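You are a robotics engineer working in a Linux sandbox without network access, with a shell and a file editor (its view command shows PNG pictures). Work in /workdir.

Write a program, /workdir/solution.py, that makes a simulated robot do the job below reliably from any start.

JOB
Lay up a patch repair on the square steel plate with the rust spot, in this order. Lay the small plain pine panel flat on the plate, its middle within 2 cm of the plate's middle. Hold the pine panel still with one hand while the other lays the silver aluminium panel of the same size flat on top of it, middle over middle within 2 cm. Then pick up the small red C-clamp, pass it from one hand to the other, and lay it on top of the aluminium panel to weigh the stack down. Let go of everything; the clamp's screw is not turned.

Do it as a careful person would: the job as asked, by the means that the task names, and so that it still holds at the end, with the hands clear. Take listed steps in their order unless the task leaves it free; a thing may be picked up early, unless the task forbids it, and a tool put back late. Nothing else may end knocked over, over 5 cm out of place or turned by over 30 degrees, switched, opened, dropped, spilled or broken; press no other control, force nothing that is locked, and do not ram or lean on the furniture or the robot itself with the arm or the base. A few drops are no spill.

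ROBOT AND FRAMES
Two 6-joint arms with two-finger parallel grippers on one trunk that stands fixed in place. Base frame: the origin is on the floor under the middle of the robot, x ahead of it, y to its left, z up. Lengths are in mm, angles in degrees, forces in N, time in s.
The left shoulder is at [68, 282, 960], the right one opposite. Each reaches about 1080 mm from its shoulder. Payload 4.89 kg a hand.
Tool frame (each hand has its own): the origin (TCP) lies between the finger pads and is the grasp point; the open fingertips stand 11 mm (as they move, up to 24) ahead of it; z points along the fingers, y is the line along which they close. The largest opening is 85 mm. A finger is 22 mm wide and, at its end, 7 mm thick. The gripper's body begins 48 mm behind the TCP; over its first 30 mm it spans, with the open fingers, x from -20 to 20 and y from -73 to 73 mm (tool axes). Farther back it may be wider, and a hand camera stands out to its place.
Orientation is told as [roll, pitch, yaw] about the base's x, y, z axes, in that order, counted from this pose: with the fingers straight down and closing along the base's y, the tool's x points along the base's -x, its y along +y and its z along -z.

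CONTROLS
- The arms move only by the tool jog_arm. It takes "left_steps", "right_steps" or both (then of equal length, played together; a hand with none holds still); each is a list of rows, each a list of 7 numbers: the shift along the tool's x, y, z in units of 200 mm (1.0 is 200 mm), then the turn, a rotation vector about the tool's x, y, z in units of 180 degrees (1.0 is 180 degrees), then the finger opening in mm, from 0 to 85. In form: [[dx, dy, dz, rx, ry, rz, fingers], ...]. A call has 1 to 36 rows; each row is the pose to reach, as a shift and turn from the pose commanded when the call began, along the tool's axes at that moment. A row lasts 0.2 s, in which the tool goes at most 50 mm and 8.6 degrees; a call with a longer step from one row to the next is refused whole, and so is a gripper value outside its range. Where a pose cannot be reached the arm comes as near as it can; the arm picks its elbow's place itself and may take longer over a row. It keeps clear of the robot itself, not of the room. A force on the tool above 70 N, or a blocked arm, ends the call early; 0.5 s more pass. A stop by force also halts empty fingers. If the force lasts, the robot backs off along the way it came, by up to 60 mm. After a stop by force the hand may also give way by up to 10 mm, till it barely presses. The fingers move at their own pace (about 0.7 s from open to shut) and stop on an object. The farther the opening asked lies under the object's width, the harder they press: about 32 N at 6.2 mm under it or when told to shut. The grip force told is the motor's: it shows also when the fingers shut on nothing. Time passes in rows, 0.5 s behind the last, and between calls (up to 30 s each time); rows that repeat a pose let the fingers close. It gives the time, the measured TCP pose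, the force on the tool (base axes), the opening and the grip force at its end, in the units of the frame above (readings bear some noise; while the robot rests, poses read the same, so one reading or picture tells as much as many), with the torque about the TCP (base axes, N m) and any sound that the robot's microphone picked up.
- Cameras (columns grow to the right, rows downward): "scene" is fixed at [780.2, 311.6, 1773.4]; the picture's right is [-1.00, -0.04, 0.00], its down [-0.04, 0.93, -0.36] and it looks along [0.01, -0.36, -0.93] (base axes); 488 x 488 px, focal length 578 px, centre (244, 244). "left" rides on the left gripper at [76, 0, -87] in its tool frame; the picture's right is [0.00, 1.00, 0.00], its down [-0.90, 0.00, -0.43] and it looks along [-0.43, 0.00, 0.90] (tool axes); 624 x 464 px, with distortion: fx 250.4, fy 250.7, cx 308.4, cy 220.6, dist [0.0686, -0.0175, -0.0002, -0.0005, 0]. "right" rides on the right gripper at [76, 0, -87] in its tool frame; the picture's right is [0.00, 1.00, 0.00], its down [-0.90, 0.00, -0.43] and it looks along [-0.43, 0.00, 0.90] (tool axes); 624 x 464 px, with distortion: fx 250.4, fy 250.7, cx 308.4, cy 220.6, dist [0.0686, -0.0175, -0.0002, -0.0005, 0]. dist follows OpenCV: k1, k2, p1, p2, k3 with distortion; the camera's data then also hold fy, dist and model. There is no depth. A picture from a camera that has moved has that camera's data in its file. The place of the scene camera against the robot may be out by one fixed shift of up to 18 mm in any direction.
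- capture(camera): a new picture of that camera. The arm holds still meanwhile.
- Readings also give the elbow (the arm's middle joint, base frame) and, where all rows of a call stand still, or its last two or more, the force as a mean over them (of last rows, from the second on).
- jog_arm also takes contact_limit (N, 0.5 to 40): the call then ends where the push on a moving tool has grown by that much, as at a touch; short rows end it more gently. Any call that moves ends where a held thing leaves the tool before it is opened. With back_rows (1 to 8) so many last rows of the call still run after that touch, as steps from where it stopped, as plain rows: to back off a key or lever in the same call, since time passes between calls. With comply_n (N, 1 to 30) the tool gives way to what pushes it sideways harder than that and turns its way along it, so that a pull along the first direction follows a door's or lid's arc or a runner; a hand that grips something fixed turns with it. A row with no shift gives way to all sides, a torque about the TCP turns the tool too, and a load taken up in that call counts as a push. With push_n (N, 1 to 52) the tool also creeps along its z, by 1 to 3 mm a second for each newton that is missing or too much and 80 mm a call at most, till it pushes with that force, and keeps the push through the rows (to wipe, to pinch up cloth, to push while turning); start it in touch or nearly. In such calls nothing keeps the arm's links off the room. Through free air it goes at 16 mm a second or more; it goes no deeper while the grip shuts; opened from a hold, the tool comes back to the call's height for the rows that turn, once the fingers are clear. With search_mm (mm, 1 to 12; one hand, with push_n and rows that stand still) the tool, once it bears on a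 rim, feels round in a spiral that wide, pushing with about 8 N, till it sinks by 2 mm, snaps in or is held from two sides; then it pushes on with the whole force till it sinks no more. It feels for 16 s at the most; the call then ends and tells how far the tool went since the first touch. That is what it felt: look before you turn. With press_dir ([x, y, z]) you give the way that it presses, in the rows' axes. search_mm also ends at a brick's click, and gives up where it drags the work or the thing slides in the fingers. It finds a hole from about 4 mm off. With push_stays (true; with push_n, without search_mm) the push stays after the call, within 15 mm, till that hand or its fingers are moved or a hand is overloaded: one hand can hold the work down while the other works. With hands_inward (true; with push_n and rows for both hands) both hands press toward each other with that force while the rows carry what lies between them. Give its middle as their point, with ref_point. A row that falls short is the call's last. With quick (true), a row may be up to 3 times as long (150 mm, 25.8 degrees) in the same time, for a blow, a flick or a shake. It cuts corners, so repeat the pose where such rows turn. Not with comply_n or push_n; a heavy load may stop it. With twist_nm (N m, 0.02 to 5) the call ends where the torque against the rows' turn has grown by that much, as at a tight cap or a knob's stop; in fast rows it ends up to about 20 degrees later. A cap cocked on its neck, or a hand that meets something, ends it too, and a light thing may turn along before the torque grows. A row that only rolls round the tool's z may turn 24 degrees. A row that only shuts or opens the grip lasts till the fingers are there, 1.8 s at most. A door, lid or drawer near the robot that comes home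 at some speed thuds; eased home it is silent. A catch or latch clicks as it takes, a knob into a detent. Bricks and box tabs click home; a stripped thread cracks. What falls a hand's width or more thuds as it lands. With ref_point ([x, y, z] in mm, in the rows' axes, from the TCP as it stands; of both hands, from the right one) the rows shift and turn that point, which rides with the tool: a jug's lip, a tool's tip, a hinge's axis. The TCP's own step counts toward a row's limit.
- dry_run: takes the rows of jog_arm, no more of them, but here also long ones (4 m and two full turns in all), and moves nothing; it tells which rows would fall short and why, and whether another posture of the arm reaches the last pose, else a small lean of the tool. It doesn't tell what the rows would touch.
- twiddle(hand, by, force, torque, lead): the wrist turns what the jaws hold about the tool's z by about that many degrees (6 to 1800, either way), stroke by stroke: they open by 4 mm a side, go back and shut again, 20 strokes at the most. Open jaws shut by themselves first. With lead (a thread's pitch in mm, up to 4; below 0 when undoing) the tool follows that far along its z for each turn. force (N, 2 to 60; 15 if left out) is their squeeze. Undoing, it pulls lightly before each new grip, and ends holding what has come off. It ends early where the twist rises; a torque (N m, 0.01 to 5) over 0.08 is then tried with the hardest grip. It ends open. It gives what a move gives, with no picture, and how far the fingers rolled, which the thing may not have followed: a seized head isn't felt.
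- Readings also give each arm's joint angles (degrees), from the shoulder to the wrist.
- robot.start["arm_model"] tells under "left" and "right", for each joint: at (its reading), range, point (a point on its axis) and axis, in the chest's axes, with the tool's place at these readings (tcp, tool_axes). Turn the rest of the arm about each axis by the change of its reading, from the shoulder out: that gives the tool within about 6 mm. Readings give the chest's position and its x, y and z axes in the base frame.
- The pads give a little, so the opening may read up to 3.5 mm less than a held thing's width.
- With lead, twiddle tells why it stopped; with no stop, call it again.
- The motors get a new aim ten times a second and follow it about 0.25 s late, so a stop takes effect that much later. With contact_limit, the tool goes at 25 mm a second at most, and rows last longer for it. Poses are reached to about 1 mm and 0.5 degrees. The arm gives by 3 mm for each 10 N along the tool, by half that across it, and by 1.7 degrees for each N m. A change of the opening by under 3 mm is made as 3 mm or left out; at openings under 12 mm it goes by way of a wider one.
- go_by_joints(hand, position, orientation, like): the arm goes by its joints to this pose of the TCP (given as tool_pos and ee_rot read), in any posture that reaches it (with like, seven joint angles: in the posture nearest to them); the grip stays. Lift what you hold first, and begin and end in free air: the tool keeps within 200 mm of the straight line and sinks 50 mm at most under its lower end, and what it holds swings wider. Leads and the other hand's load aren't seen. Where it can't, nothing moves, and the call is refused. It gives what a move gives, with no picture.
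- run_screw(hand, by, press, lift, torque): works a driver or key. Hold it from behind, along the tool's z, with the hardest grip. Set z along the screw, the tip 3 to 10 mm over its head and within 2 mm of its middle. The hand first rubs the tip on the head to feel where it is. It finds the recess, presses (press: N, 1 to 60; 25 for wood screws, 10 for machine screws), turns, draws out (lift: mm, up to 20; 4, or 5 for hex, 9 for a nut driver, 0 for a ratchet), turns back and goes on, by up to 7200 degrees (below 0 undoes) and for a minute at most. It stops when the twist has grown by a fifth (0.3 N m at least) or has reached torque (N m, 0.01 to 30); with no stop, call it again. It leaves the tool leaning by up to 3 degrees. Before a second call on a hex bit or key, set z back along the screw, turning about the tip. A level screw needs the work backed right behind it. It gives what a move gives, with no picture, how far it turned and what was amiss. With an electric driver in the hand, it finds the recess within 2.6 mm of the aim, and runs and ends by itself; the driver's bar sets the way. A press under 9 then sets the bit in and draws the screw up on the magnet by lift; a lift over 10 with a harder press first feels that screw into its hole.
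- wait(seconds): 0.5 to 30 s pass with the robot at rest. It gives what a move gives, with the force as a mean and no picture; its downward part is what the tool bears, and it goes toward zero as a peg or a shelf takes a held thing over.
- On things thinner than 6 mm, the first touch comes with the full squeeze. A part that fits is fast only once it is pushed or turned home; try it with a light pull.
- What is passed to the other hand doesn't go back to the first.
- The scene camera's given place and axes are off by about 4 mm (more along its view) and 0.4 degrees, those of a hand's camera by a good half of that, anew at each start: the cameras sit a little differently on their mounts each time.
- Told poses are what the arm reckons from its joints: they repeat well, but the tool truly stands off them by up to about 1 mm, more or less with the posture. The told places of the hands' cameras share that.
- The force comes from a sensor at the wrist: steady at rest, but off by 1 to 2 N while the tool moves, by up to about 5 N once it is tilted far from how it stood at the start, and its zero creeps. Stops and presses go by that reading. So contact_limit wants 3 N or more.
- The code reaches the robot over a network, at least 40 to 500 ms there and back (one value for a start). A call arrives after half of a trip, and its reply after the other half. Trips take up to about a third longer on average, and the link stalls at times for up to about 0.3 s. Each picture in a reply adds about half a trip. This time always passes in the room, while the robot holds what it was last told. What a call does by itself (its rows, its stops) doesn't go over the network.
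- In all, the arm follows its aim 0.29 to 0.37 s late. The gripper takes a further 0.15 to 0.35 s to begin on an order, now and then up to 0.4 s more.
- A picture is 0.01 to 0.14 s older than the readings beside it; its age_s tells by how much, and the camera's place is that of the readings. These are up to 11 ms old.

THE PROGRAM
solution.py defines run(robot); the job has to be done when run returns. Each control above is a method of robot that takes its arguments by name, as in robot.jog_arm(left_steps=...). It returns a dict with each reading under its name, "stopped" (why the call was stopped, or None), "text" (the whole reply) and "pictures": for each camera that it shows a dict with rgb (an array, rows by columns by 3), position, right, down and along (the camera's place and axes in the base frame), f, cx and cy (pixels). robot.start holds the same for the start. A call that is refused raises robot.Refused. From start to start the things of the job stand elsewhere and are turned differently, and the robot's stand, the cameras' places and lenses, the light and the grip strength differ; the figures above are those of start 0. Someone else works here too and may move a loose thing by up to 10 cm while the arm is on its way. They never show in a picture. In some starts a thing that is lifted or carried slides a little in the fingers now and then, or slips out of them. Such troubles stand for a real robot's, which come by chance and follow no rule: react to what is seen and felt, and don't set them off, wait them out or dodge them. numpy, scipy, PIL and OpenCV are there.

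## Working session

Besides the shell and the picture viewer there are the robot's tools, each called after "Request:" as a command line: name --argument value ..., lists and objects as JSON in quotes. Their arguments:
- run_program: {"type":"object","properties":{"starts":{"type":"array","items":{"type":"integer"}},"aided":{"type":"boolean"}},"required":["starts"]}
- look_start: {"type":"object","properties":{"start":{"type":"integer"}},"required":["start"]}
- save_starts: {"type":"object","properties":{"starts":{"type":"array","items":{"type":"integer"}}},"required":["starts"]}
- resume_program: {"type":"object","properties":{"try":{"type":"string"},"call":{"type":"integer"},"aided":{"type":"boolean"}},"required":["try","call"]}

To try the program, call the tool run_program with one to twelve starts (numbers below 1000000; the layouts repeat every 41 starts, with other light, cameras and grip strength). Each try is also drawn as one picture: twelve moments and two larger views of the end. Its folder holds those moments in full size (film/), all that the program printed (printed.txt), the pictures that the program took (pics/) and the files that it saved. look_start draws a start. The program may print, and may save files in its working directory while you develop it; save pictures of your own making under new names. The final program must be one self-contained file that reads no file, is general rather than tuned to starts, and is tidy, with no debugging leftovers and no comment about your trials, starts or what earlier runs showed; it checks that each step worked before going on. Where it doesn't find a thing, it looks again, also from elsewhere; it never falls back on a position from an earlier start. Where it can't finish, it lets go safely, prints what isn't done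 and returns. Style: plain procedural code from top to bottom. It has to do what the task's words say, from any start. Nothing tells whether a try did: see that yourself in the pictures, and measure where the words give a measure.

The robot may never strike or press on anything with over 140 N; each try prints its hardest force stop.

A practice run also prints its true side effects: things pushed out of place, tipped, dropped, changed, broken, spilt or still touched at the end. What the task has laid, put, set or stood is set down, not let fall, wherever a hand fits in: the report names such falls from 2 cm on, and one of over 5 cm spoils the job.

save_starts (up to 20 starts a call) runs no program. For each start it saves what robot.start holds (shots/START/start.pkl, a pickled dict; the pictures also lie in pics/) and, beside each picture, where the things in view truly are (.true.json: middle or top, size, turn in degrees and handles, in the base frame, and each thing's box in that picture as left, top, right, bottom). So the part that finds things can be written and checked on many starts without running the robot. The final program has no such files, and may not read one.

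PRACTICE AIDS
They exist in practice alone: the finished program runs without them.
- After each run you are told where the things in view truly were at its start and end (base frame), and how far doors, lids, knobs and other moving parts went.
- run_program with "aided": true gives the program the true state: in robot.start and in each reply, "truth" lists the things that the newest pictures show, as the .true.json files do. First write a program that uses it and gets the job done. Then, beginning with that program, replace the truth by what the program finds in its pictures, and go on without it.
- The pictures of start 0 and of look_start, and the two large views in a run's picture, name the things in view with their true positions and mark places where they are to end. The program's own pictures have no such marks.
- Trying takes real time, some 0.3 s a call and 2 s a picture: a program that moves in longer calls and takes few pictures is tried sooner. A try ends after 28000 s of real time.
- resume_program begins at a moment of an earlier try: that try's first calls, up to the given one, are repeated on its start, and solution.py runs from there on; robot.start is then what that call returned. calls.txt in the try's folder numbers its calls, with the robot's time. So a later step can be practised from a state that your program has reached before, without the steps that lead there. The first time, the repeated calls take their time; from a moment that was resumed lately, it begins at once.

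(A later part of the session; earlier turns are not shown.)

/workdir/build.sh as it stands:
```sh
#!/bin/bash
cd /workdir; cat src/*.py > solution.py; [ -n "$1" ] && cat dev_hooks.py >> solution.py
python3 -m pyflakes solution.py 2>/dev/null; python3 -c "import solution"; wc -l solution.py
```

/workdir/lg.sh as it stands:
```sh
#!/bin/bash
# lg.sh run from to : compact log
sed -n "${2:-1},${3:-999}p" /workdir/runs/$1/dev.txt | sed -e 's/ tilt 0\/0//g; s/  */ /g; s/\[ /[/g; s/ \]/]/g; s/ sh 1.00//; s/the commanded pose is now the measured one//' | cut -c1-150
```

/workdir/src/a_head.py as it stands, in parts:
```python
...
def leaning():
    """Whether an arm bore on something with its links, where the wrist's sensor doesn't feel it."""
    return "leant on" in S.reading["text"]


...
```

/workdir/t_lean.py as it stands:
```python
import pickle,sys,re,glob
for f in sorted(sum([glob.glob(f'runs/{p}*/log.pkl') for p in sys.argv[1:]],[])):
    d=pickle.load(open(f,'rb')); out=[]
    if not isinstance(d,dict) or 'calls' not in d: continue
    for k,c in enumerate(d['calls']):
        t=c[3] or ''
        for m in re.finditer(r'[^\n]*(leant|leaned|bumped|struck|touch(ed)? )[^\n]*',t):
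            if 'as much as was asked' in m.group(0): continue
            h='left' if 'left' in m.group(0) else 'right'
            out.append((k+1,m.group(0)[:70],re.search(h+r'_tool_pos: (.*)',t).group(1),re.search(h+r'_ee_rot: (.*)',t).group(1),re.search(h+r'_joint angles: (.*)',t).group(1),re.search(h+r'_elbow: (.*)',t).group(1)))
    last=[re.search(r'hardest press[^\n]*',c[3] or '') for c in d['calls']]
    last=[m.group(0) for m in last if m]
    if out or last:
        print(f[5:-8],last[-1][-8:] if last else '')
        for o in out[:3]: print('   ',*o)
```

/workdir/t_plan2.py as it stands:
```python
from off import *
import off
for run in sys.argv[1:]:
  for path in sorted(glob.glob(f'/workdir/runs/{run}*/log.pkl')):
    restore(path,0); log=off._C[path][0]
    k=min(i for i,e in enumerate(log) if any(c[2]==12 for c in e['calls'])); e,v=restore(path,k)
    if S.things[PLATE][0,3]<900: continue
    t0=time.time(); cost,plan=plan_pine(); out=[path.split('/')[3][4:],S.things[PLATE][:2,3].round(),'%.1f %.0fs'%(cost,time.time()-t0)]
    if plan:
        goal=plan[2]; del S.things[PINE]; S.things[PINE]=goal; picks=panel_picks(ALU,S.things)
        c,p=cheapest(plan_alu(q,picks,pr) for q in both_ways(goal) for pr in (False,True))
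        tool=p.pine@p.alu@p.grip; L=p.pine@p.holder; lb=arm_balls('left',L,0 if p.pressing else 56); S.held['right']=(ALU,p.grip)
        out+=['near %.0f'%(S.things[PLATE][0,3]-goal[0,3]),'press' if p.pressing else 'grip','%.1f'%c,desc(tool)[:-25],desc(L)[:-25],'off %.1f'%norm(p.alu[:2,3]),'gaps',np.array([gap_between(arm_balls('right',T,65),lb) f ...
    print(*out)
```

```bash
cd /workdir && nproc; (python t_plan2.py 020 > /tmp/p1 & python t_plan2.py 021 > /tmp/p2 & python t_plan2.py 022 > /tmp/p3 & python t_plan2.py 023 024 > /tmp/p4; wait); cat /tmp/p[1-4]
```

```text
2
start93 [1022.   33.] 25.4 10s near 0 press 20.9 (az 29 tilt 4 (az -40 tilt 5 off 14.4 gaps [ 9.5 16.6 14.5 16.6]
start96 [934.  -7.] 15.8 31s near 0 press 14.8 (az 69 tilt (az 9 til off 12.7 gaps [18.6 23.  17.9 20.5]
start100 [912. -12.] 15.4 22s near 0 press 14.4 (az 80 til (az -59 til off 11.1 gaps [22.7 46.6 32.5 20.2]
start101 [981. -76.] 17.0 14s near 0 press 16.0 (az 50 til (az -19 til off 14.4 gaps [13.9 20.8 18.  19.6]
start103 [1002.   11.] 27.8 13s near 9 press 22.1 (az 59 til (az 0 til off 12.7 gaps [ 7.5 15.3 13.1 15.3]
start106 [912. -99.] 8.4 3s near 9 grip 3.9 (az 99 tilt 4 (az -80 tilt off 13.0 gaps [38.4 58.4 48.5 23.9]
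start107 [1004.    8.] 22.2 12s near 0 press 20.5 (az 40 tilt 4 (az -19 til off 13.8 gaps [11.6 15.9 13.7 15.9]
start93 [1022.   33.] 26.2 8s near 9 press 20.6 (az 29 til (az -40 til off 14.4 gaps [ 9.5 16.6 14.5 16.6]
start97 [1014.  -71.] 31.0 8s near 9 press 26.4 (az 59 tilt 4 (az 9 til off 12.0 gaps [ 4.  11.2  9.1 11.2]
start99 [1013.   -3.] 27.6 9s near 9 press 22.3 (az 50 til (az -29 til off 14.8 gaps [10.  19.5 15.9 19.5]
start103 [1002.   11.] 20.9 17s near 0 press 18.7 (az 50 tilt 4 (az -19 til off 15.5 gaps [16.6 20.4 15.8 16.2]
start107 [1004.    8.] 20.9 16s near 0 press 18.7 (az 50 tilt 4 (az -19 til off 15.5 gaps [16.6 20.4 15.8 16.2]
start108 [973. -75.] 16.2 16s near 0 press 15.2 (az 59 til (az 0 til off 12.7 gaps [14.1 18.4 15.7 18.4]
start114 [1006.  -47.] 21.2 20s near 0 press 19.7 (az 49 tilt -3 (az -19 til off 15.5 gaps [16.6 20.4 15.8 16.2]
start115 [915. -16.] 12.7 4s near 9 grip 9.0 (az -20 tilt (az -20 til off 13.0 gaps [12.4 24.9 19.3 23.3]
start116 [988. -13.] 24.1 17s near 0 press 16.7 (az 49 til (az -20 til off 15.5 gaps [23.  21.3 19.6 16.2]
start118 [967. -13.] 18.2 28s near 0 press 16.7 (az 69 til (az 10 til off 13.8 gaps [15.7 17.3 14.8 17.3]
start119 [1013.  -81.] 19.6 13s near 0 press 17.5 (az 59 tilt 4 (az 0 til off 13.8 gaps [15.7 17.3 14.8 17.3]
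start122 [1030.  -43.] 29.3 8s near 0 press 26.3 (az 49 tilt 4 (az -30 tilt 5 off 14.8 gaps [10.  19.5 15.9 19.5]
start87 [1029.  -86.] 22.7 8s near 9 press 17.5 (az 50 tilt 4 (az -29 tilt 5 off 14.8 gaps [16.8 24.7 20.9 19.9]
start128 [1029.  -83.] 21.6 8s near 0 press 18.9 (az 50 tilt 4 (az -29 tilt 5 off 14.8 gaps [16.8 24.7 20.9 19.9]
start134 [1025.   32.] 27.6 8s near 0 press 23.9 (az 39 tilt 4 (az -30 tilt 4 off 15.5 gaps [ 9.9 14.8 13.2 14.8]
start138 [1014.  -71.] 22.6 10s near 9 press 18.1 (az 59 tilt 4 (az 0 til off 13.8 gaps [11.6 15.9 13.7 15.9]
start141 [911. -12.] 14.7 15s near 0 press 14.0 (az 59 til (az 0 til off 12.7 gaps [15.1 21.  18.3 20.8]
start149 [971. -77.] 16.2 7s near 0 press 15.2 (az 59 til (az 0 til off 12.7 gaps [14.1 18.4 15.7 18.4]
start155 [1006.  -47.] 20.7 10s near 0 press 18.5 (az 59 tilt -4 (az -10 til off 15.5 gaps [22.8 22.6 19.7 16.8]
```

```bash
cd /workdir && ./build.sh dev
```

```text
1440 solution.py
```

Request:
run_program --starts '[175,179,181,183,185,189,196,198,200,201,204,169]' --aided true

```text
start 175: the program ran to its end; ended at 289 s after 131 calls; force stops 0; side effects: none; picture: runs/025_start175/film.png
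truly, at the start (base frame, mm): pine cleat middle [690.0, 71.0, 820.0], turned 0.0 degrees; hitch plate middle [1024.0, 33.0, 816.0], turned -30.0 degrees; aluminium spacer middle [731.0, -255.0, 820.0], turned 0.0 degrees; C-clamp middle [701.0, 249.0, 818.0], turned -151.0 degrees; pipe coupling middle [775.0, 430.0, 832.0], turned -107.0 degrees; screw assortment box middle [905.0, 224.0, 855.0], turned 8.0 degrees
truly, at the end (base frame, mm): pine cleat middle [1013.0, 35.0, 832.0], turned 31.0 degrees; hitch plate middle [1024.0, 33.0, 816.0], turned -30.0 degrees; aluminium spacer middle [1020.0, 21.0, 852.0], turned 32.0 degrees; C-clamp middle [1023.0, 26.0, 870.0], turned 120.0 degrees; pipe coupling middle [775.0, 430.0, 832.0], turned -107.0 degrees
truly, parts that move: soldering station switch turns from 0 (shut) to 50 (open) degrees: -0 at the start, -0 to -0 on the way, -0 at the end; grinding wheel turns from 0 (shut) to 360 (open) degrees: 0 at the start, 0 to 0 on the way, 0 at the end
84:pine is not where it was. 283:The stack is laid up. | cpu 47 pics 41

start 179: the program ran to its end; ended at 261 s after 115 calls; force stops 0; side effects: none; picture: runs/025_start179/film.png
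truly, at the start (base frame, mm): pine cleat middle [674.0, -36.0, 820.0], turned 0.0 degrees; hitch plate middle [1014.0, -71.0, 816.0], turned 115.0 degrees; aluminium spacer middle [714.0, -317.0, 820.0], turned 0.0 degrees; C-clamp middle [849.0, -20.0, 818.0], turned -156.0 degrees; pipe coupling middle [775.0, 330.0, 832.0], turned -107.0 degrees; screw assortment box middle [905.0, 124.0, 855.0], turned 8.0 degrees
truly, at the end (base frame, mm): pine cleat middle [1002.0, -70.0, 832.0], turned 63.0 degrees; hitch plate middle [1014.0, -71.0, 816.0], turned 115.0 degrees; aluminium spacer middle [1014.0, -77.0, 852.0], turned 63.0 degrees; C-clamp middle [1014.0, -72.0, 870.0], turned 151.0 degrees; pipe coupling middle [775.0, 330.0, 832.0], turned -107.0 degrees; shade cloth roll middle [885.0, 580.0, 1023.0], turned 5.0 degrees
truly, parts that move: grinding wheel turns from 0 (shut) to 360 (open) degrees: 0 at the start, 0 to 0 on the way, 0 at the end; soldering station switch turns from 0 (shut) to 50 (open) degrees: -0 at the start, -0 to -0 on the way, -0 at the end
153:   HIGH carry right 150 254:The stack is laid up. | cpu 36 pics 35

start 181: the program ran to its end; ended at 250 s after 110 calls; force stops 0; side effects: none; picture: runs/025_start181/film.png
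truly, at the start (base frame, mm): pine cleat middle [736.0, -150.0, 820.0], turned 0.0 degrees; hitch plate middle [1013.0, -2.0, 816.0], turned -64.0 degrees; aluminium spacer middle [712.0, -261.0, 820.0], turned 0.0 degrees; C-clamp middle [741.0, -45.0, 818.0], turned -73.0 degrees; pipe coupling middle [775.0, 380.0, 832.0], turned -107.0 degrees; screw assortment box middle [905.0, 174.0, 855.0], turned 8.0 degrees
truly, at the end (base frame, mm): pine cleat middle [1012.0, -1.0, 832.0], turned 41.0 degrees; hitch plate middle [1013.0, -2.0, 816.0], turned -64.0 degrees; aluminium spacer middle [1022.0, -11.0, 852.0], turned 42.0 degrees; C-clamp middle [1023.0, -7.0, 870.0], turned 130.0 degrees; pipe coupling middle [775.0, 380.0, 832.0], turned -107.0 degrees; shade cloth roll middle [885.0, 630.0, 1023.0], turned 5.0 degrees
truly, parts that move: grinding wheel turns from 0 (shut) to 360 (open) degrees: 0 at the start, 0 to 0 on the way, 0 at the end; soldering station switch turns from 0 (shut) to 50 (open) degrees: -0 at the start, -0 to -0 on the way, -0 at the end
244:The stack is laid up. | cpu 37 pics 35

start 183: the program ran to its end; ended at 406 s after 209 calls; force stops 0; side effects: none; picture: runs/025_start183/film.png
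truly, at the start (base frame, mm): pine cleat middle [798.0, -182.0, 820.0], turned 0.0 degrees; hitch plate middle [981.0, -76.0, 816.0], turned 112.0 degrees; aluminium spacer middle [771.0, -390.0, 820.0], turned 0.0 degrees; C-clamp middle [792.0, 167.0, 818.0], turned -64.0 degrees; pipe coupling middle [825.0, 330.0, 832.0], turned -107.0 degrees
truly, at the end (base frame, mm): pine cleat middle [980.0, -77.0, 832.0], turned 72.0 degrees; hitch plate middle [981.0, -76.0, 816.0], turned 112.0 degrees; aluminium spacer middle [992.0, -82.0, 852.0], turned 73.0 degrees; C-clamp middle [992.0, -78.0, 870.0], turned 161.0 degrees; pipe coupling middle [825.0, 330.0, 832.0], turned -107.0 degrees
truly, parts that move: grinding wheel turns from 0 (shut) to 360 (open) degrees: 0 at the start, 0 to 0 on the way, 0 at the end; soldering station switch turns from 0 (shut) to 50 (open) degrees: -0 at the start, -0 to -0 on the way, -0 at the end; oil cupboard door turns from 0 (shut) to 110 (open) degrees: 0 at the start, 0 to 0 on the way, 0 at the end
106:something was in right's way. 152:aluminium slipped out of right. 195:aluminium slipped out of right. 242:aluminium slipped out of right. 401:The stack is laid up. | cpu 69 pics 64

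start 185: the program ran to its end; ended at 469 s after 188 calls; force stops 0; side effects: none; picture: runs/025_start185/film.png
truly, at the start (base frame, mm): pine cleat middle [697.0, -247.0, 820.0], turned 0.0 degrees; hitch plate middle [1004.0, 11.0, 816.0], turned 110.0 degrees; aluminium spacer middle [772.0, -419.0, 820.0], turned 0.0 degrees; C-clamp middle [804.0, 3.0, 818.0], turned -71.0 degrees; drill battery A middle [975.0, -470.0, 838.0], turned -90.0 degrees; pipe coupling middle [775.0, 380.0, 832.0], turned -107.0 degrees; screw assortment box middle [905.0, 174.0, 855.0], turned 8.0 degrees; drill battery B middle [975.0, -565.0, 838.0], turned -90.0 degrees
truly, at the end (base frame, mm): pine cleat middle [995.0, 15.0, 832.0], turned -129.0 degrees; hitch plate middle [1004.0, 11.0, 816.0], turned 110.0 degrees; aluminium spacer middle [1007.0, 4.0, 852.0], turned 51.0 degrees; C-clamp middle [1009.0, 10.0, 870.0], turned 141.0 degrees; pipe coupling middle [775.0, 380.0, 832.0], turned -107.0 degrees; shade cloth roll middle [885.0, 630.0, 1023.0], turned 5.0 degrees
truly, parts that move: grinding wheel turns from 0 (shut) to 360 (open) degrees: 0 at the start, 0 to 0 on the way, 0 at the end; soldering station switch turns from 0 (shut) to 50 (open) degrees: -0 at the start, -0 to -0 on the way, -0 at the end
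137:aluminium slipped out of right. 338:aluminium is not to be found. 463:The stack is laid up. | cpu 154 pics 66

start 189: the program ran to its end; ended at 242 s after 111 calls; force stops 0; side effects: none; picture: runs/025_start189/film.png
truly, at the start (base frame, mm): pine cleat middle [786.0, -319.0, 820.0], turned 0.0 degrees; hitch plate middle [1005.0, 8.0, 816.0], turned -172.0 degrees; aluminium spacer middle [826.0, -170.0, 820.0], turned 0.0 degrees; C-clamp middle [746.0, 259.0, 818.0], turned 158.0 degrees; pipe coupling middle [825.0, 380.0, 832.0], turned -107.0 degrees; screw assortment box middle [955.0, 174.0, 855.0], turned 8.0 degrees
truly, at the end (base frame, mm): pine cleat middle [1003.0, 7.0, 832.0], turned 52.0 degrees; hitch plate middle [1005.0, 8.0, 816.0], turned -172.0 degrees; aluminium spacer middle [1016.0, -2.0, 852.0], turned 52.0 degrees; C-clamp middle [1017.0, 4.0, 870.0], turned 142.0 degrees; pipe coupling middle [825.0, 380.0, 832.0], turned -107.0 degrees
truly, parts that move: soldering station switch turns from 0 (shut) to 50 (open) degrees: -0 at the start, -0 to -0 on the way, -0 at the end; grinding wheel turns from 0 (shut) to 360 (open) degrees: 0 at the start, 0 to 0 on the way, 0 at the end
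235:The stack is laid up. | cpu 36 pics 35

start 196: the program ran to its end; ended at 325 s after 160 calls; force stops 0; side effects: none; picture: runs/025_start196/film.png
truly, at the start (base frame, mm): pine cleat middle [733.0, -236.0, 820.0], turned 0.0 degrees; hitch plate middle [1007.0, -47.0, 816.0], turned -164.0 degrees; aluminium spacer middle [769.0, -95.0, 820.0], turned 0.0 degrees; C-clamp middle [820.0, 116.0, 818.0], turned 153.0 degrees; pipe coupling middle [825.0, 330.0, 832.0], turned -107.0 degrees; screw assortment box middle [955.0, 124.0, 855.0], turned 8.0 degrees
truly, at the end (base frame, mm): pine cleat middle [1005.0, -45.0, 832.0], turned 63.0 degrees; hitch plate middle [1007.0, -47.0, 816.0], turned -164.0 degrees; aluminium spacer middle [1018.0, -54.0, 852.0], turned 63.0 degrees; C-clamp middle [1021.0, -57.0, 870.0], turned -28.0 degrees
truly, parts that move: grinding wheel turns from 0 (shut) to 360 (open) degrees: 0 at the start, 0 to 0 on the way, 0 at the end; soldering station switch turns from 0 (shut) to 50 (open) degrees: -0 at the start, -0 to -0 on the way, -0 at the end
192:The aluminium doesn't lie well on pine. 320:The stack is laid up. | cpu 42 pics 44

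start 198: the program ran to its end; ended at 301 s after 132 calls; force stops 0; side effects: none; picture: runs/025_start198/film.png
truly, at the start (base frame, mm): pine cleat middle [766.0, -324.0, 820.0], turned 0.0 degrees; hitch plate middle [988.0, -13.0, 816.0], turned 12.0 degrees; aluminium spacer middle [721.0, -255.0, 820.0], turned 0.0 degrees; C-clamp middle [761.0, 71.0, 818.0], turned -41.0 degrees; pipe coupling middle [775.0, 380.0, 832.0], turned -107.0 degrees; screw assortment box middle [905.0, 174.0, 855.0], turned 8.0 degrees; drill battery A middle [975.0, -470.0, 838.0], turned -90.0 degrees; terminal board middle [980.0, -170.0, 824.0], turned -90.0 degrees; drill battery B middle [975.0, -565.0, 838.0], turned -90.0 degrees; soldering iron middle [1095.0, -316.0, 860.0], turned -90.0 degrees; shade cloth roll middle [885.0, 630.0, 1023.0], turned 5.0 degrees
truly, at the end (base frame, mm): pine cleat middle [984.0, -12.0, 832.0], turned -118.0 degrees; hitch plate middle [988.0, -13.0, 816.0], turned 12.0 degrees; aluminium spacer middle [996.0, -17.0, 852.0], turned 62.0 degrees; C-clamp middle [994.0, -11.0, 870.0], turned 153.0 degrees; pipe coupling middle [775.0, 380.0, 832.0], turned -107.0 degrees; shade cloth roll middle [885.0, 630.0, 1023.0], turned 5.0 degrees
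truly, parts that move: grinding wheel turns from 0 (shut) to 360 (open) degrees: 0 at the start, 0 to 0 on the way, 0 at the end; soldering station switch turns from 0 (shut) to 50 (open) degrees: -0 at the start, -0 to -0 on the way, -0 at the end
92:pine moved as came. 295:The stack is laid up. | cpu 60 pics 42

start 200: the program ran to its end; ended at 301 s after 155 calls; force stops 0; side effects: none; picture: runs/025_start200/film.png
truly, at the start (base frame, mm): pine cleat middle [676.0, -308.0, 820.0], turned 0.0 degrees; hitch plate middle [966.0, -14.0, 816.0], turned 146.0 degrees; aluminium spacer middle [814.0, -175.0, 820.0], turned 0.0 degrees; C-clamp middle [701.0, 6.0, 818.0], turned 162.0 degrees; drill battery A middle [975.0, -470.0, 838.0], turned -90.0 degrees; drill battery B middle [975.0, -565.0, 838.0], turned -90.0 degrees; screw assortment box middle [905.0, 174.0, 855.0], turned 8.0 degrees; pipe coupling middle [775.0, 380.0, 832.0], turned -107.0 degrees; soldering iron middle [1095.0, -316.0, 860.0], turned -90.0 degrees
truly, at the end (base frame, mm): pine cleat middle [964.0, -13.0, 832.0], turned -128.0 degrees; hitch plate middle [966.0, -14.0, 816.0], turned 146.0 degrees; aluminium spacer middle [974.0, -24.0, 852.0], turned -128.0 degrees; C-clamp middle [976.0, -18.0, 870.0], turned 141.0 degrees; pipe coupling middle [775.0, 380.0, 832.0], turned -107.0 degrees
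truly, parts that move: grinding wheel turns from 0 (shut) to 360 (open) degrees: 0 at the start, 0 to 0 on the way, 0 at the end; soldering station switch turns from 0 (shut) to 50 (open) degrees: -0 at the start, -0 to -0 on the way, -0 at the end
125:aluminium moved as came. 159:aluminium slipped out of right. 295:The stack is laid up. | cpu 47 pics 50

start 201: the program ran to its end; ended at 226 s after 114 calls; force stops 0; side effects: none; picture: runs/025_start201/film.png
truly, at the start (base frame, mm): pine cleat middle [802.0, -256.0, 820.0], turned 0.0 degrees; hitch plate middle [1013.0, -81.0, 816.0], turned 79.0 degrees; aluminium spacer middle [806.0, -129.0, 820.0], turned 0.0 degrees; C-clamp middle [798.0, 100.0, 818.0], turned -14.0 degrees; pipe coupling middle [875.0, 330.0, 832.0], turned -107.0 degrees
truly, at the end (base frame, mm): pine cleat middle [1010.0, -80.0, 832.0], turned 62.0 degrees; hitch plate middle [1013.0, -81.0, 816.0], turned 79.0 degrees; aluminium spacer middle [1022.0, -88.0, 852.0], turned 62.0 degrees; C-clamp middle [1022.0, -83.0, 870.0], turned 152.0 degrees
truly, parts that move: soldering station switch turns from 0 (shut) to 50 (open) degrees: -0 at the start, -0 to -0 on the way, -0 at the end
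220:The stack is laid up. | cpu 36 pics 35

start 204: the program ran to its end; ended at 201 s after 117 calls; force stops 0; side effects: none; picture: runs/025_start204/film.png
truly, at the start (base frame, mm): pine cleat middle [790.0, -67.0, 820.0], turned 0.0 degrees; hitch plate middle [1029.0, -44.0, 816.0], turned -179.0 degrees; aluminium spacer middle [856.0, -361.0, 820.0], turned 0.0 degrees; C-clamp middle [703.0, 25.0, 818.0], turned -70.0 degrees; pipe coupling middle [775.0, 330.0, 832.0], turned -107.0 degrees; screw assortment box middle [905.0, 124.0, 855.0], turned 8.0 degrees; terminal board middle [980.0, -220.0, 824.0], turned -90.0 degrees; drill battery A middle [975.0, -520.0, 838.0], turned -90.0 degrees; soldering iron middle [1095.0, -366.0, 860.0], turned -90.0 degrees; soldering station switch middle [1060.0, -234.0, 853.0], turned to -0.0 degrees (shut 0.0, open 50.0)
truly, at the end (base frame, mm): pine cleat middle [1037.0, -63.0, 832.0], turned 76.0 degrees; hitch plate middle [1029.0, -44.0, 816.0], turned -179.0 degrees; aluminium spacer middle [799.0, -199.0, 820.0], turned 0.0 degrees; C-clamp middle [703.0, 25.0, 818.0], turned -70.0 degrees; pipe coupling middle [775.0, 330.0, 832.0], turned -107.0 degrees; quench tray middle [775.0, 635.0, 832.0], turned 8.0 degrees; shade cloth roll middle [885.0, 580.0, 1023.0], turned 5.0 degrees
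truly, parts that move: soldering station switch turns from 0 (shut) to 50 (open) degrees: -0 at the start, -0 to -0 on the way, -0 at the end; grinding wheel turns from 0 (shut) to 360 (open) degrees: 0 at the start, 0 to 0 on the way, 0 at the end
91:pine slipped out of right. 104:aside pine  104:pine is out of reach. 115:aside alumi 143:aside pine  143:pine is out of reach. 153:aside pine  153:pine is out of reach. 164:aside pine  164:pine is out of reach. 174:aside pine  174:pine is out of reach. 185:aside pine  185:pine is out of reach. 195:aside pine  195:pine is out of reach. 200:Not done: pine isn't laid. 200:Not done: aluminium isn't laid. 200:Not done: clamp isn't laid. | cpu 41 pics 49

start 169: the program ran to its end; ended at 231 s after 112 calls; force stops 0; side effects: none; picture: runs/025_start169/film.png
truly, at the start (base frame, mm): pine cleat middle [873.0, -198.0, 820.0], turned 0.0 degrees; hitch plate middle [1029.0, -84.0, 816.0], turned 94.0 degrees; aluminium spacer middle [743.0, -411.0, 820.0], turned 0.0 degrees; C-clamp middle [801.0, 202.0, 818.0], turned 0.0 degrees; pipe coupling middle [825.0, 330.0, 832.0], turned -107.0 degrees; screw assortment box middle [955.0, 124.0, 855.0], turned 8.0 degrees; terminal board middle [1030.0, -220.0, 824.0], turned -90.0 degrees; drill battery A middle [1025.0, -520.0, 838.0], turned -90.0 degrees
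truly, at the end (base frame, mm): pine cleat middle [1025.0, -82.0, 832.0], turned 51.0 degrees; hitch plate middle [1029.0, -84.0, 816.0], turned 94.0 degrees; aluminium spacer middle [1038.0, -90.0, 852.0], turned 51.0 degrees; C-clamp middle [1039.0, -85.0, 870.0], turned 140.0 degrees; pipe coupling middle [825.0, 330.0, 832.0], turned -107.0 degrees
truly, parts that move: grinding wheel turns from 0 (shut) to 360 (open) degrees: 0 at the start, 0 to 0 on the way, 0 at the end; soldering station switch turns from 0 (shut) to 50 (open) degrees: -0 at the start, -0 to -0 on the way, -0 at the end
226:The stack is laid up. | cpu 34 pics 35
```

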